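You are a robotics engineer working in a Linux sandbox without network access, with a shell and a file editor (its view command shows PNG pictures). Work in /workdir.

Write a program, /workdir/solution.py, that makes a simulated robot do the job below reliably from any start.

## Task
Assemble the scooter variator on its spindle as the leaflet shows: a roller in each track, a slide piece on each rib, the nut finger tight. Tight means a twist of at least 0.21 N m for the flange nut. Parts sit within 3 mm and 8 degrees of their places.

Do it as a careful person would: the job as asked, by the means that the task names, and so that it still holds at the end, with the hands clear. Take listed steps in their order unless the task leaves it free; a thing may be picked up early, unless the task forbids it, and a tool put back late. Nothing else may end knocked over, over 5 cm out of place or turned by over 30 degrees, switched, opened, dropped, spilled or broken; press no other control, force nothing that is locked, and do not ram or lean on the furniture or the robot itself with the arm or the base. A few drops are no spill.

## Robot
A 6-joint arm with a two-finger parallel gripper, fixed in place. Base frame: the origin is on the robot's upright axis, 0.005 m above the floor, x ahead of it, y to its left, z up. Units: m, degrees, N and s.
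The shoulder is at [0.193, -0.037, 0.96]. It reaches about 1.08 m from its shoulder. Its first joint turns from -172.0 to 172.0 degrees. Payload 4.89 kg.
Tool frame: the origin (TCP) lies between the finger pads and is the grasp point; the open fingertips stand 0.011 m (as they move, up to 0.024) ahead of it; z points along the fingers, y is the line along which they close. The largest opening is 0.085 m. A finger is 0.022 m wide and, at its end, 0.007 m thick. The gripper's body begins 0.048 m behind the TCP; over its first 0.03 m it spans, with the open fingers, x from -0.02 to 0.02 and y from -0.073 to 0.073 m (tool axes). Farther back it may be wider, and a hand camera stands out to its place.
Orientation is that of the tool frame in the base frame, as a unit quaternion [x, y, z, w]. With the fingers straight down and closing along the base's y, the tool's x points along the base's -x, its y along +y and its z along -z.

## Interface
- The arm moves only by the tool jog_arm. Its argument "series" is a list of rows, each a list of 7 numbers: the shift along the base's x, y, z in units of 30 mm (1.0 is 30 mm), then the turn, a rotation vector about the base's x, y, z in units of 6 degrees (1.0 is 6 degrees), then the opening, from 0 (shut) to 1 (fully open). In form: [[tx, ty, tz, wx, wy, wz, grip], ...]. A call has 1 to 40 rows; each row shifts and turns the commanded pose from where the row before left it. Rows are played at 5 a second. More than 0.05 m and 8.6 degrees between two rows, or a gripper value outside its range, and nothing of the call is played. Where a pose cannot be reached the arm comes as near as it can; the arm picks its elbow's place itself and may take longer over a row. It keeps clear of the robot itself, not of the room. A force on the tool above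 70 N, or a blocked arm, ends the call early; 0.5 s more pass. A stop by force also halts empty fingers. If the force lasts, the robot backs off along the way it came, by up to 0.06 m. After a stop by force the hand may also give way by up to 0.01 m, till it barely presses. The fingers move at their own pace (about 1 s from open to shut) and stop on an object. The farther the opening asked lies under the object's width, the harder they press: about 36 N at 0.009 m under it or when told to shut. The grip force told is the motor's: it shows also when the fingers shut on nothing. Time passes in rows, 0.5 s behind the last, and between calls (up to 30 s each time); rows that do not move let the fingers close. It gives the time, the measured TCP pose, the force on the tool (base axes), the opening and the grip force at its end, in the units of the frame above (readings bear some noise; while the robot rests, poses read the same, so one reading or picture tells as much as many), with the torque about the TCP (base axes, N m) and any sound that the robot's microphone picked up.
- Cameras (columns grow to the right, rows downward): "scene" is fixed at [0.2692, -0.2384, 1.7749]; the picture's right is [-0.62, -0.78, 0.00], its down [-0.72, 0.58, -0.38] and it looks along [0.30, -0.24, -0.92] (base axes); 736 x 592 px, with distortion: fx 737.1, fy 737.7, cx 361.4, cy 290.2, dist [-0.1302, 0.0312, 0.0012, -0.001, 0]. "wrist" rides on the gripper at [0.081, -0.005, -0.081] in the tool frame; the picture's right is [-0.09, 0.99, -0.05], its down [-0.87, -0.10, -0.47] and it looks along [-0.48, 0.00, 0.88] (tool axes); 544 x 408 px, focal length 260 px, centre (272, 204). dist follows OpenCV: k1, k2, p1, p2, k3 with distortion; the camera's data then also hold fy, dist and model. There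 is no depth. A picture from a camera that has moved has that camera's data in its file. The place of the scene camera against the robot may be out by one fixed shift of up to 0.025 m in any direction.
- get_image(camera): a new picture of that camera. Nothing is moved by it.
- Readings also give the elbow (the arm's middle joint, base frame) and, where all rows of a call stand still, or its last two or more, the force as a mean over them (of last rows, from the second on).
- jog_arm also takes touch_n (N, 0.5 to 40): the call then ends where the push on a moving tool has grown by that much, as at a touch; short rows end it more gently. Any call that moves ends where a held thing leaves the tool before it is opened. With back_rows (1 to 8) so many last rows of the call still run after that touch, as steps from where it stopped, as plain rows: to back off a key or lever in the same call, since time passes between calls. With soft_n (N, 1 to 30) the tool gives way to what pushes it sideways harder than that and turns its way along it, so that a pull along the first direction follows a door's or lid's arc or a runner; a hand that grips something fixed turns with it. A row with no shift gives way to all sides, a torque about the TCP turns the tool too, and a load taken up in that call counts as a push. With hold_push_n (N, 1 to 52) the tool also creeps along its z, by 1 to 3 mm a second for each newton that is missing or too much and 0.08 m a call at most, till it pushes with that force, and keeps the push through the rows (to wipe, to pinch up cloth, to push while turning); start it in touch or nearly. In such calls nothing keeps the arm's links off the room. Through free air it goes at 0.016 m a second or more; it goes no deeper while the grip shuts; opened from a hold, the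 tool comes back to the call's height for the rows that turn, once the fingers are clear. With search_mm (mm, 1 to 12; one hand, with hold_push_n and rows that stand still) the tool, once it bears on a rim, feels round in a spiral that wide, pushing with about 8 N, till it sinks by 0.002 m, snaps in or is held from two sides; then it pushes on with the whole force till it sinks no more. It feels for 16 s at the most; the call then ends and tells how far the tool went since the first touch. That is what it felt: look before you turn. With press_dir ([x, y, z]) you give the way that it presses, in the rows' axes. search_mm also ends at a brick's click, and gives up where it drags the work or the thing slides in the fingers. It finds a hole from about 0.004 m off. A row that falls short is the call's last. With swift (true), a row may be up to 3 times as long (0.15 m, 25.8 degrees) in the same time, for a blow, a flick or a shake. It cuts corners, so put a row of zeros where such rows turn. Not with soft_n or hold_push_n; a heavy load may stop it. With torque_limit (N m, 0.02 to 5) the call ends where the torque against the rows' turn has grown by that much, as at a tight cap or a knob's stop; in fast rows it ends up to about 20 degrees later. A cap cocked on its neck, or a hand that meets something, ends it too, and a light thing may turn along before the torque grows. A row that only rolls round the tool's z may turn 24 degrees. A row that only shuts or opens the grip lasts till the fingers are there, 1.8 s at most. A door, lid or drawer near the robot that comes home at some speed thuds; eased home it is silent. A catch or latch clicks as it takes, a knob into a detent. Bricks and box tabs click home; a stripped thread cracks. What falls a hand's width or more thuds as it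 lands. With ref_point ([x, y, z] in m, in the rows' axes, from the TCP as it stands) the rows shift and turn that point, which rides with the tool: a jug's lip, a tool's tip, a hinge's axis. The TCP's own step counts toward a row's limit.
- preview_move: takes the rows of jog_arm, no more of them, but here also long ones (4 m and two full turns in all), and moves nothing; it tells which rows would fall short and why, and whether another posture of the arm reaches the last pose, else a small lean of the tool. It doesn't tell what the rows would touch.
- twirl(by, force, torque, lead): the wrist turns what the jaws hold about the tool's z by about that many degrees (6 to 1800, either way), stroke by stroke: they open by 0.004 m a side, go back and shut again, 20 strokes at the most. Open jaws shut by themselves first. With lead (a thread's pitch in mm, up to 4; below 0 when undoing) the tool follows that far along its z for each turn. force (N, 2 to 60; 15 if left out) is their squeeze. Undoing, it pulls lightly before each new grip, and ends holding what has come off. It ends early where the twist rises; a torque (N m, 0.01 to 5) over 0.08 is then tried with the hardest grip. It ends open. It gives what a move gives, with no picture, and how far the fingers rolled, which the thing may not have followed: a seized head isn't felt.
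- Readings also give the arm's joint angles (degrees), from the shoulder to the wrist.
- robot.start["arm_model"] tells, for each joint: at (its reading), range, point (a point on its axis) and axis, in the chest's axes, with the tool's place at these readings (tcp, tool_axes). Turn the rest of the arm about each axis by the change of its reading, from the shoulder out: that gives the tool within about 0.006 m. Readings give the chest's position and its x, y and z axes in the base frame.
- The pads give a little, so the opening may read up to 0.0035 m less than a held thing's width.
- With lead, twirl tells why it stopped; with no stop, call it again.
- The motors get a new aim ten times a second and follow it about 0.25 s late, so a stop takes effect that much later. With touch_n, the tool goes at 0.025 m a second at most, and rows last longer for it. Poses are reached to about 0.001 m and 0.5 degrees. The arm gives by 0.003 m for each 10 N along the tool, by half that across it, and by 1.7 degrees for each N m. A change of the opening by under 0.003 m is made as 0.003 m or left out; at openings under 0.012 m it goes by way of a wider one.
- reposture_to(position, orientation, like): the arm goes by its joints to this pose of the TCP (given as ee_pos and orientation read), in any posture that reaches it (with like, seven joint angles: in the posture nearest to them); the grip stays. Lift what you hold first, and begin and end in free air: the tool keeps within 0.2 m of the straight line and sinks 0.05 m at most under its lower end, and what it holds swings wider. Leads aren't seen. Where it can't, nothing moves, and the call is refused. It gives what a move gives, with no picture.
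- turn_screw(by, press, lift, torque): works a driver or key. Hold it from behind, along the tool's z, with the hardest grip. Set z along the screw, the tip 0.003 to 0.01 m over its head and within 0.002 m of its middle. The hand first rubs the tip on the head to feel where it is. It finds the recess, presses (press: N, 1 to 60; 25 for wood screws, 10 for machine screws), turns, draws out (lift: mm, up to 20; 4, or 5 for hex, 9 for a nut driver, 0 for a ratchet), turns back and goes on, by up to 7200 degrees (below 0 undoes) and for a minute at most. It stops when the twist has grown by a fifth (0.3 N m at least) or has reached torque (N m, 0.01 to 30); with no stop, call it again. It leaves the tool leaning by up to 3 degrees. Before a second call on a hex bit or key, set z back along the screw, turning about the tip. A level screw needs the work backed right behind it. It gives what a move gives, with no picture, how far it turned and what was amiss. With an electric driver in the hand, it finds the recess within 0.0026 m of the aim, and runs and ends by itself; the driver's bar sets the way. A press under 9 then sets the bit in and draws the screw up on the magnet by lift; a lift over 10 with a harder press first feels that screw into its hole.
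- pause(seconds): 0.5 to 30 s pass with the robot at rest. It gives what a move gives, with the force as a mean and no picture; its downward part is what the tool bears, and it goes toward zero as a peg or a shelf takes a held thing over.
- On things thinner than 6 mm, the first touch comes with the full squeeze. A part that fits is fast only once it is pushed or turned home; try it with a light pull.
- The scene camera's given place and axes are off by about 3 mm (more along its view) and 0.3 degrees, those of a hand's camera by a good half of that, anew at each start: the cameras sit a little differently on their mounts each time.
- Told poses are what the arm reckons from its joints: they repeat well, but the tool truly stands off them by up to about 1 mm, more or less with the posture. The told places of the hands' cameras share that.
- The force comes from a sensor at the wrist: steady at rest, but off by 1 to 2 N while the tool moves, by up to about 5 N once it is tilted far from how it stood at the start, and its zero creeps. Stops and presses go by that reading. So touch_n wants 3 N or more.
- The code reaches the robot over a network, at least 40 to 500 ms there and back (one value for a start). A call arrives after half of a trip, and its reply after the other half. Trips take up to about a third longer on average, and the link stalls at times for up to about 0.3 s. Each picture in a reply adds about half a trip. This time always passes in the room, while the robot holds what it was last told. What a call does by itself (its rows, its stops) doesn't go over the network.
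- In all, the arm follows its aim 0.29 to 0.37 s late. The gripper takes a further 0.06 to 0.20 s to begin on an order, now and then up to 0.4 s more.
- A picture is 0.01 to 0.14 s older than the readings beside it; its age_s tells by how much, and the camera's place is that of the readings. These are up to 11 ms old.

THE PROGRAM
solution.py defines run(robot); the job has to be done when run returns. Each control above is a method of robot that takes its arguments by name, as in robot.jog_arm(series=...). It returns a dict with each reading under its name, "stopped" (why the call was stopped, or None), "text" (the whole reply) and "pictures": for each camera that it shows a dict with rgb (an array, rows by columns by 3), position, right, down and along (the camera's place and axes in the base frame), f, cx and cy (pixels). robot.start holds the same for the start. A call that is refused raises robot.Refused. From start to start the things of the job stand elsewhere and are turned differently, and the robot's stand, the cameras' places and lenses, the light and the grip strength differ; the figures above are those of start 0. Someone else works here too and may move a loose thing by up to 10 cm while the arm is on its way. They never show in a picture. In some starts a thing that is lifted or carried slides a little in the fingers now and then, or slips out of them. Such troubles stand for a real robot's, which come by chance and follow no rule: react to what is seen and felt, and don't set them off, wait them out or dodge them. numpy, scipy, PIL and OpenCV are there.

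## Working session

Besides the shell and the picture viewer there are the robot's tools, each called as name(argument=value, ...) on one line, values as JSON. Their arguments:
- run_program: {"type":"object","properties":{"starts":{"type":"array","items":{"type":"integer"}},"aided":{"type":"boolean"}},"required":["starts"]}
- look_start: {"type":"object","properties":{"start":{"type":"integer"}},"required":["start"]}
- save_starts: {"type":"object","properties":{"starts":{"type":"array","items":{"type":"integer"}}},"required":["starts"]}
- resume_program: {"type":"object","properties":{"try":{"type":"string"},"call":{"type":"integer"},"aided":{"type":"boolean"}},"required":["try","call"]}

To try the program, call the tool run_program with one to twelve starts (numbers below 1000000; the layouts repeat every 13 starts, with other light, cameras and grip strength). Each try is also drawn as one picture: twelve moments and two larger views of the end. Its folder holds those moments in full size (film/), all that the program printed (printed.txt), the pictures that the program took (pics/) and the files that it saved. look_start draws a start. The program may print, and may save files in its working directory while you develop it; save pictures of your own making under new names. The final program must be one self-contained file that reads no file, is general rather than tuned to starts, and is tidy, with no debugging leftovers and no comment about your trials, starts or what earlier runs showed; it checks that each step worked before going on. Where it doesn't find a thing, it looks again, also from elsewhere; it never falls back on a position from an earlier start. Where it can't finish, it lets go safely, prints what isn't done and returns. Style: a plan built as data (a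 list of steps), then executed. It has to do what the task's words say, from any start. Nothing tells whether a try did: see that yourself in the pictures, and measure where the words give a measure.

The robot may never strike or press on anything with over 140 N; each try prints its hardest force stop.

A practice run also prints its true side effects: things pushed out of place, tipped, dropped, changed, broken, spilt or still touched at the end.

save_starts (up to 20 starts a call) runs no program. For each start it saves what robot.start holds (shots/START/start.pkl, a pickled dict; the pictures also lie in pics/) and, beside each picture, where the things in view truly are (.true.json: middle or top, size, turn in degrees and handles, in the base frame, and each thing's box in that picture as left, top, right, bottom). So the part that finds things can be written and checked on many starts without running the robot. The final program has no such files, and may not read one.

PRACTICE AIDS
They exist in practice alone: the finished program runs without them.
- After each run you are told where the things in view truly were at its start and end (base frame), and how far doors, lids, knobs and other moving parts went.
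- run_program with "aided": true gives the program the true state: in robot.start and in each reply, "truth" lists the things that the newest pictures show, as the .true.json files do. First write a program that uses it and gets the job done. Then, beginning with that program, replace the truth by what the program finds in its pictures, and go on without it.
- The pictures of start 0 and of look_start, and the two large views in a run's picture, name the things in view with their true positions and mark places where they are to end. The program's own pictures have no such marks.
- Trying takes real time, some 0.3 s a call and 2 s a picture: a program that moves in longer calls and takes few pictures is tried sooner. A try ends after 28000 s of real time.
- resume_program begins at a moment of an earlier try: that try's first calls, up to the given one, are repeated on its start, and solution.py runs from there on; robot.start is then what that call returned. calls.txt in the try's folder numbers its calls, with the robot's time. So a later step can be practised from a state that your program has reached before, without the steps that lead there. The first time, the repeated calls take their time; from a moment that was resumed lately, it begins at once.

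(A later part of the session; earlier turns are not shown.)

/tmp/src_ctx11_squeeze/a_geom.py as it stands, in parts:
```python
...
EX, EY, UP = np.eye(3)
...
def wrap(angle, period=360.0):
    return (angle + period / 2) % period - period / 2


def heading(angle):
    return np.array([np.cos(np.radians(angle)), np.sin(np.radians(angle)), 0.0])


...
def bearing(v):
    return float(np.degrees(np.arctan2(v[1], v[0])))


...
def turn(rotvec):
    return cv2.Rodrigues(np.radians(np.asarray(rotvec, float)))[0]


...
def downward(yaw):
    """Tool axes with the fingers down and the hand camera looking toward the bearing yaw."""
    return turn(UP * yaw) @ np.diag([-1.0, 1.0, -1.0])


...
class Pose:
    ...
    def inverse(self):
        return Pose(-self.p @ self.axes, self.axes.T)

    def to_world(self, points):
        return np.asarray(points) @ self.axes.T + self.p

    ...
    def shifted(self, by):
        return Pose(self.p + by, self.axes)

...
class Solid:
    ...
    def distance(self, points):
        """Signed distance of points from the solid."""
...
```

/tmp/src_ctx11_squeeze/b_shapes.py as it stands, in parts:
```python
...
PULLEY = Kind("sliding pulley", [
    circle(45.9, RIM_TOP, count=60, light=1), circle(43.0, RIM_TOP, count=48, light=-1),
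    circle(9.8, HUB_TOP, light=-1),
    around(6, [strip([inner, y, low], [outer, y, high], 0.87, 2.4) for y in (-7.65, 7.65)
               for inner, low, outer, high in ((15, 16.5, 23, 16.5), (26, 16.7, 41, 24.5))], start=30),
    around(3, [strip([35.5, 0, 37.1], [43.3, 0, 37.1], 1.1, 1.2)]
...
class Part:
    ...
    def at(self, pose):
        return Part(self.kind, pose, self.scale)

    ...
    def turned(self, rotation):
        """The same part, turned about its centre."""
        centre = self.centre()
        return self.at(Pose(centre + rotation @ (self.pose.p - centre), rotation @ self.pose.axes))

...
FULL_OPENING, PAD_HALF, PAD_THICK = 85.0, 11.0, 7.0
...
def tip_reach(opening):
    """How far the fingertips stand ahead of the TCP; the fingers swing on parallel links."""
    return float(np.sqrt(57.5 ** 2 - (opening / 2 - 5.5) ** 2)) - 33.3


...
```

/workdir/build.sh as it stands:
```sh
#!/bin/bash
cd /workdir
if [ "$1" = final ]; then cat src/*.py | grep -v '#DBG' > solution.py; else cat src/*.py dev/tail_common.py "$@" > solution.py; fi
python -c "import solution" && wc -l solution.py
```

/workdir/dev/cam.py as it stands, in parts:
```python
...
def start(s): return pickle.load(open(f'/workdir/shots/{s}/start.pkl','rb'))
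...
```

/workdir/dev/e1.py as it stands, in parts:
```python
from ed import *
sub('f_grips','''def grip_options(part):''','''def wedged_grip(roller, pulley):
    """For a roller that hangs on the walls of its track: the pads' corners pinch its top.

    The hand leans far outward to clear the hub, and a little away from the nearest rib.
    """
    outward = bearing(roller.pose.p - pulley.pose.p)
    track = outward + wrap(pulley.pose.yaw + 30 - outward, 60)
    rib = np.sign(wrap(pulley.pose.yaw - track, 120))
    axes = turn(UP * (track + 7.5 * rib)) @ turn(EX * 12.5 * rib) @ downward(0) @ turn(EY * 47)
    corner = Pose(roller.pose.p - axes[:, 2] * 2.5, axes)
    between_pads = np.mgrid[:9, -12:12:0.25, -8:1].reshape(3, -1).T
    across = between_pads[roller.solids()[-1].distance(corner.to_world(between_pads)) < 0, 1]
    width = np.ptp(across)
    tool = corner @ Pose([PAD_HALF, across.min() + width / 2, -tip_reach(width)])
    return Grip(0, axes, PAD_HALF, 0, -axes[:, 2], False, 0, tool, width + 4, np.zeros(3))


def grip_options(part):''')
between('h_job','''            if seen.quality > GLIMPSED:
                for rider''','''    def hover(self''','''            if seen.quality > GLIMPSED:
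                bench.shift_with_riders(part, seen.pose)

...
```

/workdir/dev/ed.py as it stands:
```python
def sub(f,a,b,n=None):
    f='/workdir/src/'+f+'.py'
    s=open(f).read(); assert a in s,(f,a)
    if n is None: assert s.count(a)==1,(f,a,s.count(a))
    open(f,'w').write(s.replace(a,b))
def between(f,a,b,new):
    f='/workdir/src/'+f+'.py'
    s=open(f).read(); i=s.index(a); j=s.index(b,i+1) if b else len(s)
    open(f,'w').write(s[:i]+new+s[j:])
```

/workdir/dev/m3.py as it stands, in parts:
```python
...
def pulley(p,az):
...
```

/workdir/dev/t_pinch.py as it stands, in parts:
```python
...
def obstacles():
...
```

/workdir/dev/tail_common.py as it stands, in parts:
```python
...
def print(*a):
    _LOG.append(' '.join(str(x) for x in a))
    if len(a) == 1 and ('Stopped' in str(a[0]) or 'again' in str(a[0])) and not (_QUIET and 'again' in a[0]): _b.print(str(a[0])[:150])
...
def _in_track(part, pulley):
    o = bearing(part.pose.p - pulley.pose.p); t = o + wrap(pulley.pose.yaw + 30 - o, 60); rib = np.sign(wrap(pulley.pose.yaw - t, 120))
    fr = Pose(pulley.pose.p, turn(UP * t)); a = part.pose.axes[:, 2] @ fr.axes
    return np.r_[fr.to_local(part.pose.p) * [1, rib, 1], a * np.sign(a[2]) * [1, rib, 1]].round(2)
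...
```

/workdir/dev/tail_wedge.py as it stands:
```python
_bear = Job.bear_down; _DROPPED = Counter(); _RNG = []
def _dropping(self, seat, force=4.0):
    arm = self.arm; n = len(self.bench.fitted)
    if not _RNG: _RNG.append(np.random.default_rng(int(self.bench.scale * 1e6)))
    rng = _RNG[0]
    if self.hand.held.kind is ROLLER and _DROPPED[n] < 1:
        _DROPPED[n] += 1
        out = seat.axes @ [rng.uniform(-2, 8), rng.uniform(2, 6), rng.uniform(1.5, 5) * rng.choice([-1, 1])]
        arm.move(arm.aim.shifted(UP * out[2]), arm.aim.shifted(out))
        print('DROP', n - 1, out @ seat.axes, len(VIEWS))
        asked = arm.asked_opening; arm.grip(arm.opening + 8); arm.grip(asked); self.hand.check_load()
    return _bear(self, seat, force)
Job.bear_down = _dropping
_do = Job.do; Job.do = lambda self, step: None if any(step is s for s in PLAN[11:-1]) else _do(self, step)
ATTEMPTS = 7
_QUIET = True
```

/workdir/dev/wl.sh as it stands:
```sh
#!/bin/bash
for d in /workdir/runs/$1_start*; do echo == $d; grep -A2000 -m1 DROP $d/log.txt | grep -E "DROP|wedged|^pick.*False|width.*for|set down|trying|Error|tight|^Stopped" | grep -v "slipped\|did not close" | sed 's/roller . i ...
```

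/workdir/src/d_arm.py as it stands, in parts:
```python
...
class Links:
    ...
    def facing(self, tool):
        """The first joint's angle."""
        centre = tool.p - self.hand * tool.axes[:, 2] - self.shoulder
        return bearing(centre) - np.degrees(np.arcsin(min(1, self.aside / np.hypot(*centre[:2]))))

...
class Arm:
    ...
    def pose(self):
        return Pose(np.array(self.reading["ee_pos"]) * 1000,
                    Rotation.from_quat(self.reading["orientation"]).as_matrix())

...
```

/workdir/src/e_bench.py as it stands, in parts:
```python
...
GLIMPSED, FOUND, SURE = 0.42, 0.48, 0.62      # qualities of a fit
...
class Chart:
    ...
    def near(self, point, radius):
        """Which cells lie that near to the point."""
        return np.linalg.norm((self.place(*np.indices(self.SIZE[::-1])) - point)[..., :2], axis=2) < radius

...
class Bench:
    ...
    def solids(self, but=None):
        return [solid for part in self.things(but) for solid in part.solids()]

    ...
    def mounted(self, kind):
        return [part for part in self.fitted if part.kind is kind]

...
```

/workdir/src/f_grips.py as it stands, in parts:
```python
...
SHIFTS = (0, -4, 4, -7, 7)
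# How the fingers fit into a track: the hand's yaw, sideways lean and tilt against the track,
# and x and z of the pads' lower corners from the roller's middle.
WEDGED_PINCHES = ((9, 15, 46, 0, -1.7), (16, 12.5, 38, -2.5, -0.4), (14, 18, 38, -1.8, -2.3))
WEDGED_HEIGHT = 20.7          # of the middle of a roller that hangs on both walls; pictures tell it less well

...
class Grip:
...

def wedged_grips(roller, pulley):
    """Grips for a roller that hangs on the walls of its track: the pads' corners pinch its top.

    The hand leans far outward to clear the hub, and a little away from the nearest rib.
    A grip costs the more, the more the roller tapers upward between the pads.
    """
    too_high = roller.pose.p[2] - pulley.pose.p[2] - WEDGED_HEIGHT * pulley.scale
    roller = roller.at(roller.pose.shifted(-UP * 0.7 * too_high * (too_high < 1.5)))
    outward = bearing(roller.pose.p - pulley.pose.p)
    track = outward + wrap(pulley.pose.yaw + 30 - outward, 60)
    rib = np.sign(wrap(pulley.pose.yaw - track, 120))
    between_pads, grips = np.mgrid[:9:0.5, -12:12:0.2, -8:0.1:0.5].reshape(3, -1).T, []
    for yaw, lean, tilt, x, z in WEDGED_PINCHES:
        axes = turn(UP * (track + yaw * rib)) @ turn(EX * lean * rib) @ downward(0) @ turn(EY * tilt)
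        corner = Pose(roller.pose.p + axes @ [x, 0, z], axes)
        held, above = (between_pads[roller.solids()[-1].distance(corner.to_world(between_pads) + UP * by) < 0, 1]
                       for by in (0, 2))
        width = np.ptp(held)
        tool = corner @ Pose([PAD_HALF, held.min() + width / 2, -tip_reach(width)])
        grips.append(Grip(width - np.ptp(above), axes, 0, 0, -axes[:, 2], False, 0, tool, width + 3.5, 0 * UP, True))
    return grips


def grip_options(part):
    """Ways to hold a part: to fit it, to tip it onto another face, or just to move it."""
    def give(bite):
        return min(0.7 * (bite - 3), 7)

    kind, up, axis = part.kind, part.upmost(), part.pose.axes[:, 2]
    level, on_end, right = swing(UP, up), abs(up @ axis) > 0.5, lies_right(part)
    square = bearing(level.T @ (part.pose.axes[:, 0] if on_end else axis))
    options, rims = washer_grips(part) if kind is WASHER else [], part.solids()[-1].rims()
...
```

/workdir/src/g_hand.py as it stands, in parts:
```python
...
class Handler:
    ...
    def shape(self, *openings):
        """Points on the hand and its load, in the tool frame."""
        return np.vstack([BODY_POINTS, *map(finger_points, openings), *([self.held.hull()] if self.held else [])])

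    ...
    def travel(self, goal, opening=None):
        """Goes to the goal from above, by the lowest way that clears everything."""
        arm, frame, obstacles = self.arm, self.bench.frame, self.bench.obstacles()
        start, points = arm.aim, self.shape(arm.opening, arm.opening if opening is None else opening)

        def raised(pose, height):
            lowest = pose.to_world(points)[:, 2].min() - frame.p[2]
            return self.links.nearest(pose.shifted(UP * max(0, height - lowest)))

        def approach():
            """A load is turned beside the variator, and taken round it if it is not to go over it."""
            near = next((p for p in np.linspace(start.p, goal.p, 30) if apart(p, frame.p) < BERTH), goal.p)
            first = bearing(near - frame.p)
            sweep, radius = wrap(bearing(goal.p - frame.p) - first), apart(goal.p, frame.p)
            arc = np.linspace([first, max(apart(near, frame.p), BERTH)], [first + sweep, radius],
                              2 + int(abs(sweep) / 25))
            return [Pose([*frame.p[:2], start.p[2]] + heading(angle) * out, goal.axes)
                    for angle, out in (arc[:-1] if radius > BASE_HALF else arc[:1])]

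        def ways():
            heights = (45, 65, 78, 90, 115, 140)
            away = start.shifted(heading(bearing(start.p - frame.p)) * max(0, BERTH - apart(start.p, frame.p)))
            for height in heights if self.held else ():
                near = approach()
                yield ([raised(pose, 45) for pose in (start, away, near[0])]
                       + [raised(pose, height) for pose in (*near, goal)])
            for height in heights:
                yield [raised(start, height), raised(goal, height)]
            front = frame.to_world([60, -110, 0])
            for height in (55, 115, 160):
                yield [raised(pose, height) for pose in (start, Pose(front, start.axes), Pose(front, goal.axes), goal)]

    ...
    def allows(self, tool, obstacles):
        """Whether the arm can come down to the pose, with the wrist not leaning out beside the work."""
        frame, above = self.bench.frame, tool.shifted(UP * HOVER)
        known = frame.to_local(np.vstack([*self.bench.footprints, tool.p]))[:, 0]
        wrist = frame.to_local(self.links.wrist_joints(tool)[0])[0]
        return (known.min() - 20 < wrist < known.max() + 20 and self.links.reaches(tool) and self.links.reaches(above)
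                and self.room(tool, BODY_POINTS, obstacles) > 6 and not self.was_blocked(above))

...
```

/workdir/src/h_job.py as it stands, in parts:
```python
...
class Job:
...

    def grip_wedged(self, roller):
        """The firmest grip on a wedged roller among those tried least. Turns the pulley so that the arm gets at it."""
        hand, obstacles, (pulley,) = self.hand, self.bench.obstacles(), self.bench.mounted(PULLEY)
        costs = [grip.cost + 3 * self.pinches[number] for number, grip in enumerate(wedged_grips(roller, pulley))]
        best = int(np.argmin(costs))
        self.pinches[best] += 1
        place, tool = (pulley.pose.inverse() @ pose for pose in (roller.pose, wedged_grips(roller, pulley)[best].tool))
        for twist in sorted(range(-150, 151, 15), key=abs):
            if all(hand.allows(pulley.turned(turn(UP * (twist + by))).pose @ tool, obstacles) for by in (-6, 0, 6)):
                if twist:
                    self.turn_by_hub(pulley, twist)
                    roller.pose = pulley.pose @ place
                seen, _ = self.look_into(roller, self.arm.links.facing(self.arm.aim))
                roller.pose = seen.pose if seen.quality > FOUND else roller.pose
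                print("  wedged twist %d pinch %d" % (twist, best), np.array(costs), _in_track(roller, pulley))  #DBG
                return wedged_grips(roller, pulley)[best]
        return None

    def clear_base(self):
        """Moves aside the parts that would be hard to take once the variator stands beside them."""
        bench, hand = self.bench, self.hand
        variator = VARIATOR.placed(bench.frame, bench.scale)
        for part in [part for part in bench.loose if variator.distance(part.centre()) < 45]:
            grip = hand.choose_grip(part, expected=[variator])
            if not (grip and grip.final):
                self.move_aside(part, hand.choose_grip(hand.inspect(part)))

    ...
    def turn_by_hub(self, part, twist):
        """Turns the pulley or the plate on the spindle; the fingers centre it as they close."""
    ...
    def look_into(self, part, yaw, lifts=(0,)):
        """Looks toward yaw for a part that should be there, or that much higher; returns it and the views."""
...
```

```bash
cd /workdir && dev/wl.sh 061
```

```text
== /workdir/runs/061_start143
|DROP 1| roller is not where it was seen
   wedged twist 0 pinch 0 [1. 1.2 1. ] [20.95 0.42 19.54 -0.04 -0.66 0.75]| roll -67 open 20.5 tips 55.7 | width 0.0 for 19.0, left 0.4
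   wedged twist 0 pinch 1 [7. 1. 2.6] [20.97 0.8 18.59 0.01 -0.7 0.71]| roll -60 open 22.5 tips 53.8 | left 0.9 width 18.0 view 96 q 0.52| SET| left -0.8 width 12.4 view 99 q 0.67| left 0.8 width 12.4 view 105 q 0.65
DROP 2
   wedged twist 0 pinch 1 [2.4 1. 1.4] [21.37 0.35 21.08 -0.03 -0.63 0.78]| roll 152 open 21.3 tips 54.6 | width 0.0 for 18.9, left 1.0| roller is not where it was seen
   wedged twist 0 pinch 2 [4.2 4. 1.8] [21.25 0.57 20.16 0.01 -0.76 0.65]| roll 147 open 20.9 tips 54.5 | fingers met something on the way down
   wedged twist -30 pinch 1 [4.2 4. 5. ] [21.25 0.56 20.46 0.02 -0.77 0.64]| roll 149 open 22.7 tips 54.3 | left 0.9 width 18.4 view 191 q 0.63| SET| left -0.5 width 12.4 view 194 q 0.64| left -0.3 width 12.4 view 200 q 0.72
DROP 3
   wedged twist 0 pinch 1 [3.8 0.6 2.2] [21.43 0.77 19.71 -0.05 -0.72 0.69]| roll 48 open 22.5 tips 54.1 | width 0.0 for 19.4, left 1.9
   wedged twist 0 pinch 2 [3.8 3.6 2.6] [21.32 0.81 20.57 0.02 -0.82 0.58]| roll 47 open 21.3 tips 54.5 | width 0.0 for 19.5, left 1.7
   wedged twist 0 pinch 0 [4.2 4.4 5. ] [21.28 0.49 20.55 0.04 -0.76 0.65]| roll 45 open 21.3 tips 55.8 | width 0.0 for 19.5, left 0.5
   wedged twist 0 pinch 1 [5.4 4.2 4.4] [21.39 0.49 19.7 0.01 -0.67 0.74]| roll 41 open 21.9 tips 54.1 | width 0.0 for 19.2, left 2.1
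   wedged twist 0 pinch 2 [7.2 6.8 5.6] [21.45 0.87 20.86 0.01 -0.82 0.57]| roll 38 open 21.3 tips 54.6 | width 0.0 for 19.5, left 1.2
   wedged twist 15 pinch 0 [7. 7. 8.6] [21.24 0.89 20.14 0.03 -0.79 0.61]| roll 36 open 20.7 tips 55.9 | left 0.8 width 14.9 view 340 q 0.08|Stopped: 7 attempts came to nothing|Not done: roller 3 into a track; roller 4 into a track; roller 5 into a track; roller 6 into a track|
== /workdir/runs/061_start145
|DROP 1
   wedged twist 30 pinch 0 [0.8 1.2 0.8] [22.7 -0.44 20.74 -0.05 0.71 0.7 ]| roll 52 open 19.3 tips 57.2 | left 0.7 width 14.7 view 56 q 0.41| SET| left -0.3 width 12.8 view 59 q 0.66| left -0.2 width 12.8 view 65 q 0.73
DROP 2
   wedged twist 15 pinch 1 [1. 0.8 1. ] [21.83 0.23 21.85 -0.04 -0.58 0.81]| roll -148 open 21.5 tips 56.0 | left 1.1 width 15.6 view 85 q 0.61| SET| roll -2 open 23.4 tips 1.8 | left 0.3 width 15.6 view 89 q 0.76| SET| left 0.0 width 12.8 view 93 q 0.77| left 0.3 width 12.8 view 101 q 0.79
DROP 3
   wedged twist 15 pinch 2 [1. 1.2 0.8] [21.68 -0.43 21.02 -0.07 0.67 0.74]| roll -167 open 19.3 tips 55.9 | left 0.5 width 14.3 view 121 q 0.46| left 0.1 width 12.8 view 130 q 0.69| left 0.0 width 12.8 view 136 q 0.74
DROP 4| roll -68 open 25.0 tips 61.5 | fingers met something on the way down
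   wedged twist -15 pinch 1 [1.4 1.2 4.2] [24.9 0.79 22.99 -0.49 0.61 0.62]| roll -61 open 21.9 tips 57.5 | left 2.2 width 15.2 view 170 q 0.64| SET| left -0.4 width 12.8 view 174 q 0.79| left 0.3 width 12.8 view 183 q 0.73| left -0.2 width 12.8 view 189 q 0.79
DROP 5| roll 100 open 28.0 tips 62.9 | fingers met something on the way down
   wedged twist 0 pinch 0 [1.2 1.6 1.2] [23.79 0.4 21.61 -0.24 0.7 0.67]| roll -63 open 19.5 tips 57.5 | left 0.3 width 15.6 view 221 q 0.59| SET| left -0.2 width 12.8 view 225 q 0.82| roll -51 open 23.4 tips 1.7 | left -0.3 width 15.6 view 233 q 0.72| SET| left -0.1 width 12.8 view 236 q 0.73
DROP 6
   wedged twist -15 pinch 1 [3.6 1.2 2. ] [21.71 0.44 20.53 0.01 -0.76 0.65]| roll -51 open 23.1 tips 55.6 | left 1.6 width 16.5 view 256 q 0.43| SET| left 0.2 width 12.8 view 259 q 0.68|The variator is assembled and its nut is tight.|
== /workdir/runs/061_start147
|DROP 1
   wedged twist -15 pinch 1 [2. 1.4 1.6] [22.1 -0.59 21.29 -0.06 0.66 0.75]| roll -68 open 21.9 tips 56.0 | width 0.0 for 19.7, left 1.8
   wedged twist -15 pinch 0 [0.8 4.2 0.8] [21.93 -0.64 21.34 0.05 0.72 0.69]| roll -62 open 19.5 tips 57.7 | fingers met something on the way down
   wedged twist -15 pinch 2 [4. 4. 1.2] [22. -0.62 21.38 0.03 0.72 0.7 ]| roll -69 open 19.3 tips 56.3 | width 0.0 for 18.9, left 0.4
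   wedged twist -15 pinch 0 [3.6 4. 3.6] [22.73 -0.8 21.35 -0.06 0.76 0.65]| roll -76 open 18.9 tips 57.8 | left -0.3 width 13.6 view 115 q 0.48| SET| left 0.5 width 12.7 view 118 q 0.76| left 0.1 width 12.7 view 126 q 0.80| left -0.6 width 12.7 view 135 q 0.80
DROP 2
   wedged twist 45 pinch 2 [1. 1. 1.] [22.09 -0.68 21.12 -0.07 0.75 0.66]| roll 84 open 18.9 tips 56.4 | width 0.0 for 18.3, left 0.2
   wedged twist 0 pinch 1 [1.8 1.6 4.4] [21.99 -0.62 21.98 -0.01 0.69 0.72]| roll 102 open 21.3 tips 56.3 | width 1.5 for 19.6, left 1.5
   wedged twist 0 pinch 0 [0.8 4. 3.8] [22.18 -0.99 22.17 -0.05 0.73 0.69]| roll 111 open 19.5 tips 58.0 | left 0.3 width 13.6 view 187 q 0.62
   wedged twist 0 pinch 1 [5.8 4.8 5.6] [22.12 -0.36 22.14 -0.01 0.62 0.78]| roll 109 open 22.3 tips 56.4 | width 0.0 for 20.0, left 1.1
   wedged twist 0 pinch 0 [3.8 7.2 3.8] [22.11 -0.65 22.15 0. 0.74 0.67]| roll 107 open 19.3 tips 58.0 | left 0.3 width 14.0 view 240 q 0.60| SET| left -0.6 width 12.7 view 244 q 0.80| left -0.4 width 12.7 view 252 q 0.63
DROP 3
   wedged twist 45 pinch 1 [2.6 1.2 1.4] [22.08 0.42 21.51 -0.06 -0.64 0.76]| roll 87 open 22.3 tips 56.2 | width 0.0 for 19.6, left 1.0
   wedged twist 0 pinch 2 [3. 4. 1.8] [22.05 0.65 21.37 -0.03 -0.71 0.7 ]| roll 85 open 21.1 tips 56.3 | left 0.6 width 15.5 view 296 q 0.34| roll 146 open 23.5 tips 58.1 | left -0.2 width 16.0 view 305 q 0.00| SET| roll -5 open 23.5 tips 1.9 | left 0.0 width 16.0 view 309 q 0.63| SET| left -1.0 width 12.7 view 314 q 0.75| left 0.2 width 12.7 view 322 q 0.76
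DROP 4
   wedged twist 0 pinch 2 [1.8 1.6 1.4] [22.16 -0.52 21.89 -0.04 0.66 0.75]| roll 145 open 19.5 tips 56.6 | width 0.0 for 19.3, left -0.1
   wedged twist 0 pinch 0 [1.2 1.4 3.8] [22.16 -0.81 21.81 -0.04 0.69 0.72]| roll 132 open 19.5 tips 57.9 | left 0.8 width 13.2 view 368 q 0.23
   wedged twist 0 pinch 1 [5.8 1.8 5.2] [22.06 -0.29 21.5 -0.07 0.6 0.8 ]| roll 135 open 22.5 tips 56.2 | width 0.0 for 20.0, left 1.0
   wedged twist 15 pinch 0 [3.6 3.8 3.6] [22.2 -1.04 22.05 -0.04 0.81 0.59]| roll 119 open 18.5 tips 58.1 | left 0.5 width 13.6 view 415 q 0.24
   wedged twist 15 pinch 2 [7.6 4.4 4.4] [21.99 -0.03 22.19 -0.03 0.58 0.82]| roll 124 open 20.3 tips 56.6 | left 0.8 width 14.8 view 440 q 0.04
   wedged twist 0 pinch 1 [7.4 4.4 7.4] [22.08 -0.3 21.85 0.03 0.66 0.75]| roll 124 open 21.9 tips 56.3 | left 1.3 width 14.8 view 463 q 0.40|Stopped: 7 attempts came to nothing|Not done: roller 4 into a track; roller 5 into a track; roller 6 into a track; count the rollers; ra|
== /workdir/runs/061_start148
|DROP 1
   wedged twist 0 pinch 1 [1.6 1. 2. ] [23.55 1.01 22.41 -0.89 0.37 0.26]| roll 151 open 22.7 tips 55.9 | left 1.1 width 18.0 view 47 q 0.42| SET| left 0.7 width 12.4 view 50 q 0.79| left -0.1 width 12.4 view 56 q 0.64
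DROP 2
   wedged twist 15 pinch 1 [1.8 1.4 1.8] [21.39 -0.38 20.96 -0.08 0.67 0.74]| roll -153 open 21.1 tips 54.3 | width 6.0 for 18.9, left 1.8
   wedged twist 0 pinch 0 [0.8 4. 0.8] [21.13 -0.9 20.58 -0.06 0.74 0.67]| roll -137 open 18.5 tips 55.9 | left 0.5 width 14.4 view 108 q 0.48| SET| left -0.3 width 12.4 view 111 q 0.65| left -0.4 width 12.4 view 122 q 0.61
DROP 3
   wedged twist 0 pinch 1 [3.2 2. 2.8] [21.19 -0.23 20.64 -0.06 0.65 0.76]| roll -66 open 21.3 tips 54.2 | width 8.0 for 19.1, left 1.8
   wedged twist 0 pinch 2 [1.4 4.2 1.2] [21.19 -0.23 20.19 -0.07 0.7 0.71]| roll -68 open 18.7 tips 54.3 | fingers met something on the way down
   wedged twist -15 pinch 0 [1.6 4.4 4. ] [21.17 -0.13 19.73 -0.07 0.72 0.7 ]| roll -71 open 18.9 tips 55.6 | left 0.2 width 14.4 view 179 q 0.41| SET| left -0.1 width 12.4 view 183 q 0.79| left 0.0 width 12.4 view 189 q 0.66
DROP 4
   wedged twist 0 pinch 1 [3.2 1.2 1.6] [21.12 0.56 20.43 -0.11 -0.69 0.72]| roll -69 open 22.1 tips 54.1 | left 1.8 width 15.2 view 219 q 0.49| SET| roll -11 open 23.0 tips 1.2 | left -0.3 width 15.2 view 222 q 0.56| SET| left 0.3 width 12.4 view 225 q 0.78| left -0.4 width 12.4 view 234 q 0.54
DROP 5
   wedged twist -45 pinch 1 [1.6 1.2 1.6] [21.16 -0.72 20.24 -0.03 0.7 0.72]| roll -91 open 20.7 tips 54.1 | fingers met something on the way down
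   wedged twist -15 pinch 2 [3.8 5.4 3.4] [21.33 1.87 20.72 -0.08 0.1 0.99]| roll -102 open 20.3 tips 55.0 | width 1.6 for 18.9, left 0.5
   wedged twist 0 pinch 0 [1. 4. 3.8] [21.39 -0.72 20.29 -0.05 0.76 0.64]| roll -100 open 18.5 tips 55.7 | left 0.2 width 14.4 view 311 q 0.21| SET| left -0.3 width 12.4 view 314 q 0.66| left 0.1 width 12.4 view 323 q 0.64
DROP 6
   wedged twist 15 pinch 1 [1.8 1.4 2. ] [21.49 -0.3 20. -0.07 0.71 0.7 ]| roll -67 open 20.5 tips 54.0 | fingers met something on the way down
   wedged twist -15 pinch 2 [1.8 4.4 1.2] [21.58 -0.33 20.93 -0.04 0.64 0.77]| roll -82 open 19.3 tips 54.4 | width 0.0 for 18.7, left 1.5
   wedged twist -15 pinch 0 [2. 4.6 4.8] [21.35 -0.58 21.15 -0.05 0.66 0.75]| roll -81 open 19.3 tips 55.8 | left 1.1 width 14.4 view 385 q 0.45| SET| left -0.6 width 12.4 view 388 q 0.78|The variator is assembled and its nut is tight.|
== /workdir/runs/061_start150
|DROP 1
   wedged twist 15 pinch 0 [1. 1. 1.] [21.6 0.25 21.46 -0.04 -0.6 0.8 ]| roll -173 open 20.3 tips 57.6 | fingers met something on the way down
   wedged twist -15 pinch 1 [4.2 0.8 1.2] [21.69 0.22 21.29 -0.05 -0.62 0.79]| roll 180 open 21.7 tips 55.9 | width 0.0 for 19.1, left 0.7
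   wedged twist -15 pinch 2 [6.4 4.4 1.6] [21.54 0.81 21.11 -0.03 -0.73 0.69]| roll 177 open 20.7 tips 56.0 | width 0.0 for 19.3, left -0.0
   wedged twist -15 pinch 1 [6.4 4.4 4.6] [21.87 0.81 21.12 -0.07 -0.71 0.7 ]| roll 167 open 22.5 tips 55.7 | left 0.2 width 17.9 view 148 q 0.67| SET| left -0.8 width 12.9 view 153 q 0.73| left 0.0 width 12.9 view 180 q 0.64
DROP 2
   wedged twist 0 pinch 1 [3.4 1.2 1.8] [22.51 -0.23 21.4 0.26 -0.64 0.73]| roll 43 open 22.1 tips 55.8 | width 0.0 for 19.6, left 0.9
   wedged twist 15 pinch 2 [4.2 3.6 2.8] [21.54 1.14 21.07 -0.03 -0.8 0.59]| roll 41 open 21.5 tips 55.8 | width 0.0 for 19.7, left 0.9
   wedged twist 15 pinch 1 [4.2 4. 5. ] [21.64 0.96 20.83 -0.01 -0.76 0.65]| roll 33 open 22.7 tips 55.6 | left 1.0 width 18.2 view 291 q 0.60| SET| left -0.1 width 12.9 view 294 q 0.80| left -0.4 width 12.9 view 321 q 0.78
DROP 3
   wedged twist -75 pinch 2 [1.6 1.4 1.4] [21.81 -0.53 20.37 -0.04 0.75 0.66]| roll -27 open 18.5 tips 55.8 | left 0.1 width 13.7 view 341 q 0.53| SET| roll 50 open 23.2 tips 1.7 | left 0.8 width 15.6 view 344 q 0.73| SET| left -0.1 width 12.9 view 347 q 0.65| left -0.5 width 12.9 view 355 q 0.71
DROP 4
   wedged twist -30 pinch 1 [2.8 0.8 2.4] [21.59 -0.15 21.49 -0.02 0.65 0.76]| roll 141 open 21.5 tips 55.7 | width 0.0 for 19.5, left 0.9
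   wedged twist 0 pinch 0 [1. 4.2 1. ] [21.42 -0.53 21.3 0.02 0.74 0.67]| roll 145 open 18.9 tips 57.3 | left 0.1 width 14.1 view 397 q 0.60| SET| left 0.0 width 12.9 view 400 q 0.80| left -0.3 width 12.9 view 408 q 0.75
DROP 5
   wedged twist 0 pinch 1 [1.8 1.2 1.2] [21.67 0.46 20.56 -0.04 -0.67 0.74]| roll -69 open 22.3 tips 55.4 | width 0.0 for 19.4, left 1.2
   wedged twist 0 pinch 2 [4. 3.8 2.6] [21.52 0.87 21.65 -0.01 -0.82 0.57]| roll -63 open 21.5 tips 56.0 | width 0.0 for 19.8, left 1.0
   wedged twist 0 pinch 1 [4. 3.8 5.2] [21.58 1.08 20.6 -0.05 -0.75 0.66]| roll -58 open 22.9 tips 55.4 | left 1.4 width 18.6 view 471 q 0.76| SET| left -0.2 width 12.5 view 474 q 0.77|roller 6 into a track: no roller is in sight| left -0.0 width 12.9 view 499 q 0.00
DROP 6
   wedged twist 0 pinch 1 [2.2 1.2 1.4] [21.56 0.35 20.68 -0.03 -0.72 0.7 ]| roll 145 open 22.5 tips 55.4 | width 0.0 for 19.6, left 1.0
   wedged twist 0 pinch 2 [4. 3.8 2.4] [21.78 1.02 20.89 -0.03 -0.82 0.57]| roll 145 open 21.5 tips 55.7 | width 0.0 for 19.8, left 0.9
   wedged twist 0 pinch 1 [4.2 3.6 5. ] [22.26 1.01 21.08 -0.04 -0.82 0.56]| roll 149 open 23.1 tips 55.5 | width 0.0 for 19.9, left 0.6
   wedged twist 0 pinch 0 [3.8 7. 5. ] [21.71 1.11 21.07 -0.05 -0.81 0.58]| roll 144 open 21.3 tips 57.2 | width 0.0 for 19.9, left 0.2
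   wedged twist 0 pinch 2 [7. 6.8 5.2] [21.49 0.9 21.27 0.01 -0.82 0.57]| roll 152 open 21.7 tips 55.7 | width 0.0 for 19.9, left 0.4|Stopped: 7 attempts came to nothing|Not done: roller 6 into a track; count the rollers; ramp plate over the ribs; slide piece 1 onto a r|
== /workdir/runs/061_start152
|DROP 1
   wedged twist 0 pinch 2 [0.6 0.6 0.4] [21.61 0.42 21.74 -0.03 -0.56 0.83]| roll 84 open 19.7 tips 56.0 | width 0.0 for 18.1, left 0.3
   wedged twist 0 pinch 1 [4. 0.8 5.4] [21.88 1.06 19.91 -0.02 -0.85 0.52]| roll 83 open 23.1 tips 55.1 | left 1.0 width 18.7 view 72 q 0.67| SET| left 0.3 width 12.7 view 76 q 0.79| left -0.3 width 12.7 view 82 q 0.79
DROP 2
   wedged twist 0 pinch 1 [0.8 0.8 0.8] [21.62 0.34 20.73 -0.06 -0.6 0.8 ]| roll -135 open 21.5 tips 55.4 | left 1.1 width 17.9 view 100 q 0.51| left 0.4 width 12.7 view 128 q 0.00| left 0.0 width 12.7 view 151 q 0.73
DROP 3
   wedged twist 0 pinch 2 [1.2 4.2 0.8] [21.6 -0.42 20.29 -0.03 0.67 0.74]| roll -108 open 19.1 tips 55.5 | left 1.0 width 14.0 view 186 q 0.47| left -0.0 width 12.7 view 212 q 0.73| left -0.1 width 12.7 view 233 q 0.79
DROP 4
   wedged twist 0 pinch 0 [1. 4. 3.8] [21.79 -0.55 19.85 -0.06 0.68 0.73]| roll -102 open 19.5 tips 56.7 | left -0.1 width 14.3 view 266 q 0.59| SET| left 0.1 width 12.7 view 269 q 0.77| roll 0 open 23.3 tips 1.9 | left 0.2 width 15.6 view 288 q 0.79| SET| left -0.4 width 12.7 view 292 q 0.74
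DROP 5
   wedged twist 0 pinch 1 [2.4 1.2 1.4] [21.75 0.31 20.02 -0.06 -0.72 0.69]| roll -109 open 22.7 tips 55.2 | left 0.9 width 18.5 view 323 q 0.73| SET| left 0.2 width 12.7 view 327 q 0.72|roller 6 into a track: no roller is in sight|roller 6 into a track: no roller is in sight|roller 6 into a track: no roller is in sight|roller 6 into a track: no roller is in sight|roller 6 into a track: no roller is in sight|roller 6 into a track: no roller is in sight|roller 6 into a track: no roller is in sight|Stopped: 7 attempts came to nothing|Not done: roller 6 into a track; count the rollers; ramp plate over the ribs; slide piece 1 onto a r|
```

```bash
cd /workdir && grep -E "DROP|LOST|stock|^pick|trying|set down|confirm" runs/061_start152/log.txt | cut -c1-150 | sed -n 5,75p; grep -h -B2 LOST runs/061_start147/log.txt | cut -c1-140 | tail -24
```

```text
  confirm OK pulley [20, 21] q 0.79 [ 0.18 -0.13  0.99] lean 0.3 r 0.2 z 38.4 t 160.2
pick roller final True lean [ 0. -0.  0.] roll -1 open 20.7 tips 11.1 
DROP 1 [4.46 4.04 3.95] 28
LOST None 196.6 [-20.3   43.79 104.81]
roller 1 into a track: the part slipped out of the fingers; trying again
stock [('roller', np.float64(0.52))] 12 of 12
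  confirm BAD roller [34, 35] q 0.81 [-0.62 -0.07  1.53] lean 53.5 r 21.4 z 58.1 t 237.6
  confirm BAD roller [36, 37] q 0.75 [-0.9  -0.31  1.53] lean 42.9 r 21.1 z 58.1 t 243.2
  confirm BAD roller [38, 39] q 0.76 [-0.92  0.08  1.88] lean 50.7 r 21.2 z 58.4 t 250.3
pick roller final False lean [-15.  39.   0.] roll 84 open 19.7 tips 56.0 
roller 1 into a track: the fingers did not close on the part as planned; trying again
stock [('roller', np.float64(0.39))] 12 of 12
  confirm BAD roller [62, 63] q 0.71 [-1.28  0.38  1.18] lean 31.7 r 20.0 z 57.7 t 369.2
  confirm BAD roller [64, 65] q 0.71 [-1.41  0.14  2.46] lean 36.4 r 19.8 z 59.0 t 375.1
  confirm BAD roller [66, 67] q 0.77 [-1.1   0.24  2.27] lean 37.7 r 20.1 z 58.8 t 382.7
pick roller final False lean [-19.  35.   0.] roll 83 open 23.1 tips 55.1 
  set down [-75.   105.     7.67] left 0.2 lean [0. 0. 0.] drop -0.5
pick roller final True lean [0. 0. 0.] roll 47 open 20.7 tips 11.2 
  confirm OK roller [78, 79] q 0.71 [-1.94  1.87  0.7 ] lean 3.7 r 20.9 z 57.3 t 492.5
pick roller final True lean [-0. -0.  0.] roll 68 open 20.7 tips 10.9 
DROP 2 [0.29 4.55 1.62] 84
LOST None 522.7 [-22.94 -39.3  104.31]
roller 2 into a track: the part slipped out of the fingers; trying again
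stock [] 11 of 11
  confirm BAD roller [90, 91] q 0.71 [ 0.68 -0.86  2.28] lean 51.5 r 22.0 z 58.8 t 551.1
  confirm BAD roller [92, 93] q 0.77 [ 0.73 -0.64  0.99] lean 42.8 r 22.1 z 57.5 t 556.9
  confirm BAD roller [94, 95] q 0.77 [ 0.7  -1.05  2.17] lean 51.8 r 21.9 z 58.7 t 566.6
pick roller final False lean [-19. -35.   0.] roll -135 open 21.5 tips 55.4 
LOST stopped in row 13: the held thing left the tool; the commanded pose is now the measured one 610.4 [-74.19 -85.89 129.41]
roller 2 into a track: the part slipped out of the fingers; trying again
stock [] 10 of 11
pick roller final True lean [-0. -0.  0.] roll 55 open 20.7 tips 17.3 
  confirm OK roller [130, 131] q 0.71 [-2.38 -1.68  0.72] lean 5.6 r 20.5 z 57.3 t 760.8
pick roller final True lean [-0. -0.  0.] roll -65 open 20.7 tips 11.6 
DROP 3 [1.93 5.67 3.78] 153
LOST None 864.2 [ 18.85 -42.37 105.21]
roller 3 into a track: the part slipped out of the fingers; trying again
stock [] 9 of 10
  confirm BAD roller [167, 168] q 0.73 [ 1.24 -0.08  2.36] lean 52.2 r 22.0 z 58.8 t 922.7
  confirm BAD roller [169, 170] q 0.73 [ 1.19 -0.18  2.15] lean 49.2 r 22.1 z 58.6 t 928.7
  confirm BAD roller [171, 172] q 0.74 [ 1.01 -0.13  2.36] lean 52.6 r 22.3 z 58.9 t 934.5
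pick roller final False lean [ 23. -34.   0.] roll -108 open 19.1 tips 55.5 
LOST stopped in row 21: the held thing left the tool; the commanded pose is now the measured one 1025.3 [-97.68 -66.67 129.91]
roller 3 into a track: the part slipped out of the fingers; trying again
stock [] 9 of 10
pick roller final True lean [0. 0. 0.] roll 82 open 20.7 tips 14.2 
  confirm OK roller [214, 215] q 0.87 [1.3  0.25 0.45] lean 1.2 r 22.2 z 57.0 t 1170.3
pick roller final True lean [0. 0. 0.] roll -67 open 20.7 tips 21.2 
DROP 4 [2.4  2.69 2.12] 235
LOST None 1261.0 [ 20.24 -41.93 102.61]
roller 4 into a track: the part slipped out of the fingers; trying again
stock [] 8 of 9
  confirm BAD roller [247, 248] q 0.73 [ 0.99 -0.03  2.46] lean 52.8 r 21.4 z 58.9 t 1320.9
  confirm BAD roller [249, 250] q 0.75 [ 1.04 -0.32  2.08] lean 48.5 r 21.5 z 58.6 t 1327.1
  confirm BAD roller [251, 252] q 0.78 [ 0.83 -0.06  2.09] lean 53.2 r 21.6 z 58.6 t 1333.0
pick roller final False lean [ 25. -41.   0.] roll -102 open 19.5 tips 56.7 
  set down [-120.    -15.      7.68] left -0.4 lean [0. 0. 0.] drop -1.1
pick roller final True lean [-0. -0.  0.] roll 42 open 20.7 tips 11.5 
  confirm OK roller [271, 272] q 0.74 [ 0.16 -0.95  0.55] lean 1.0 r 22.1 z 57.1 t 1482.0
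pick roller final False lean [31. 36.  0.] roll 0 open 23.3 tips 1.9 
  set down [-120.    -45.      7.64] left -0.0 lean [-23. -26.   0.] drop 0.4
pick roller final True lean [-0. -0.  0.] roll -88 open 20.7 tips 11.8 
DROP 5 [ 6.56  2.94 -2.26] 294
LOST None 1604.4 [ 25.79 -43.69 102.21]
roller 5 into a track: the part slipped out of the fingers; trying again
stock [] 7 of 8
  confirm BAD roller [304, 305] q 0.77 [0.5  0.61 1.56] lean 46.8 r 22.4 z 58.1 t 1653.3
  confirm BAD roller [306, 307] q 0.71 [0.44 0.69 1.73] lean 41.2 r 22.5 z 58.2 t 1659.3
  confirm BAD roller [308, 309] q 0.76 [0.36 0.49 2.48] lean 54.5 r 22.6 z 59.0 t 1665.0
pick roller final False lean [ 18. -36.   0.] roll -109 open 22.7 tips 55.2 
  set down [-120.    -15.      7.67] left 0.6 lean [0. 0. 0.] drop -0.1
--
  left 0.6 width 15.5 view 296 q 0.34 before [-9.36 -0.97 26.3 ] after [-8.74 -0.07 26.81] dyaw 1.0
   STOP stopped in row 5: the held thing left the tool; the commanded pose is now the measured one 1833.3
LOST stopped in row 5: the held thing left the tool; the commanded pose is now the measured one 1833.3 [-20.01 -25.42 130.72]
--
     pulley [ 0.32 -0.37] 0.9 q 0.40
DROP 4 [ 5.64  3.57 -3.49] 324
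LOST None 2045.1 [-21.69 -46.13 104.02]
--
  left 0.8 width 13.2 view 368 q 0.23 before [-12.41   0.85  26.75] after [-11.66  -0.12  27.51] dyaw -0.8
   STOP stopped in row 3: the held thing left the tool; the commanded pose is now the measured one 2286.0
LOST stopped in row 3: the held thing left the tool; the commanded pose is now the measured one 2286.0 [-26.04 -23.02 109.82]
--
  left 0.5 width 13.6 view 415 q 0.24 before [-11.45   1.12  26.63] after [-10.96  -0.08  27.11] dyaw 0.3
   STOP stopped in row 3: the held thing left the tool; the commanded pose is now the measured one 2570.0
LOST stopped in row 3: the held thing left the tool; the commanded pose is now the measured one 2570.0 [-28.93 -17.25 107.82]
--
  left 0.8 width 14.8 view 440 q 0.04 before [-9.41  1.75 27.51] after [-8.86 -0.06 27.91] dyaw 0.1
   STOP stopped in row 3: the held thing left the tool; the commanded pose is now the measured one 2713.7
LOST stopped in row 3: the held thing left the tool; the commanded pose is now the measured one 2713.7 [-28.69 -16.04 111.02]
--
  left 1.3 width 14.8 view 463 q 0.40 before [-9.61  0.68 27.35] after [-8.69  0.01 28.08] dyaw 0.1
   STOP stopped in row 3: the held thing left the tool; the commanded pose is now the measured one 2835.8
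LOST stopped in row 3: the held thing left the tool; the commanded pose is now the measured one 2835.8 [-26.32 -17.22 103.22]
```

```bash
cd /workdir && grep -A8 "def _in_track" dev/tail_common.py; grep -n "Counter\|pinches" src/*.py
```

```text
def _in_track(part, pulley):
    o = bearing(part.pose.p - pulley.pose.p); t = o + wrap(pulley.pose.yaw + 30 - o, 60); rib = np.sign(wrap(pulley.pose.yaw - t, 120))
    fr = Pose(pulley.pose.p, turn(UP * t)); a = part.pose.axes[:, 2] @ fr.axes
    return np.r_[fr.to_local(part.pose.p) * [1, rib, 1], a * np.sign(a[2]) * [1, rib, 1]].round(2)
_QUIET = False
src/a_geom.py:8:from collections import Counter
src/h_job.py:22:        self.pinches = Counter()      # how often each grip for a wedged roller has been tried in vain
src/h_job.py:122:            self.pinches.clear()
src/h_job.py:134:        costs = [grip.cost + 3 * self.pinches[number] for number, grip in enumerate(wedged_grips(roller, pulley))]
src/h_job.py:136:        self.pinches[best] += 1
src/h_job.py:577:    job = Job(robot, Counter(step.arguments[0] for step in PLAN if step.action is Job.fit_part))
```

```bash
cd /workdir/dev && python - <<'E'
from ed import *
between('f_grips','# How the fingers fit into a track','WEDGED_HEIGHT','''# How the fingers fit into a track: the hand's yaw, sideways lean and tilt against the track, and x and z
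# of the pads' lower corners from the roller's middle; by the side to which the roller's raised end points.
TOWARD_RIB, OFF_RIB = (9, 15, 46, 0, -1.7), (16, 12.5, 38, -2.5, -0.4)
''')
between('f_grips','def wedged_grips(','def grip_options','''def wedged_grip(roller, pulley):
    """The grip for a roller that hangs on the walls of its track: the pads' corners pinch its top.

    The hand leans far outward to clear the hub, and a little away from the nearest rib.
    """
    too_high = roller.pose.p[2] - pulley.pose.p[2] - WEDGED_HEIGHT * pulley.scale
    roller = roller.at(roller.pose.shifted(-UP * 0.7 * too_high * (too_high < 1.5)))
    outward, axis = bearing(roller.pose.p - pulley.pose.p), roller.pose.axes[:, 2]
    track = outward + wrap(pulley.pose.yaw + 30 - outward, 60)
    rib = np.sign(wrap(pulley.pose.yaw - track, 120))
    yaw, lean, tilt, x, z = TOWARD_RIB if np.sign(axis[2]) * axis @ heading(track + 90 * rib) > 0.5 else OFF_RIB
    axes = turn(UP * (track + yaw * rib)) @ turn(EX * lean * rib) @ downward(0) @ turn(EY * tilt)
    corner = Pose(roller.pose.p + axes @ [x, 0, z], axes)
    between_pads = np.mgrid[:9:0.5, -12:12:0.2, -8:0.1:0.5].reshape(3, -1).T
    held = between_pads[roller.solids()[-1].distance(corner.to_world(between_pads)) < 0, 1]
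    width = np.ptp(held)
    tool = corner @ Pose([PAD_HALF, held.min() + width / 2, -tip_reach(width)])
    return Grip(0, axes, 0, 0, -axes[:, 2], False, 0, tool, width + 3.5, np.zeros(3), gradual=True)


''')
sub('h_job','''        self.pinches = Counter()      # how often each grip for a wedged roller has been tried in vain
''','')
sub('h_job','''            self.pinches.clear()
''','')
between('h_job','    def grip_wedged(','    def clear_base','''    def grip_wedged(self, roller):
        """The grip on a wedged roller, with the pulley turned so that the arm gets at it."""
        hand, obstacles, (pulley,) = self.hand, self.bench.obstacles(), self.bench.mounted(PULLEY)
        place, tool = (pulley.pose.inverse() @ pose for pose in (roller.pose, wedged_grip(roller, pulley).tool))
        for twist in sorted(range(-150, 151, 15), key=abs):
            if all(hand.allows(pulley.turned(turn(UP * (twist + by))).pose @ tool, obstacles) for by in (-6, 0, 6)):
                if twist:
                    self.turn_by_hub(pulley, twist)
                    roller.pose = pulley.pose @ place
                seen, _ = self.look_into(roller, self.arm.links.facing(self.arm.aim))
                roller.pose = seen.pose if seen.quality > FOUND else roller.pose
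                print("  wedged twist %d" % twist, _in_track(roller, pulley))  #DBG
                return wedged_grip(roller, pulley)
        return None

''')
sub('g_hand','''            return [Pose([*frame.p[:2], start.p[2]] + heading(angle) * out, goal.axes)''','''            return [Pose([*frame.p[:2], low] + heading(angle) * out, goal.axes)''')
sub('g_hand','''        start, points = arm.aim, self.shape(arm.opening, arm.opening if opening is None else opening)
''','''        start, points = arm.aim, self.shape(arm.opening, arm.opening if opening is None else opening)
        low = min(start.p[2], goal.p[2])
''')
sub('g_hand','''            """A load is turned beside the variator, and taken round it if it is not to go over it."""''','''            """A load is turned low beside the variator, and taken round it if it is not to go over it."""''')
sub('g_hand','''for pose in (start, away, near[0])]''','''for pose in (start, away, Pose([*away.p[:2], low], start.axes), near[0])]''')
E
cd .. && ./build.sh dev/tail_wedge.py; awk 'length>120 && !/#DBG/' src/*.py
```

```text
2348 solution.py
```

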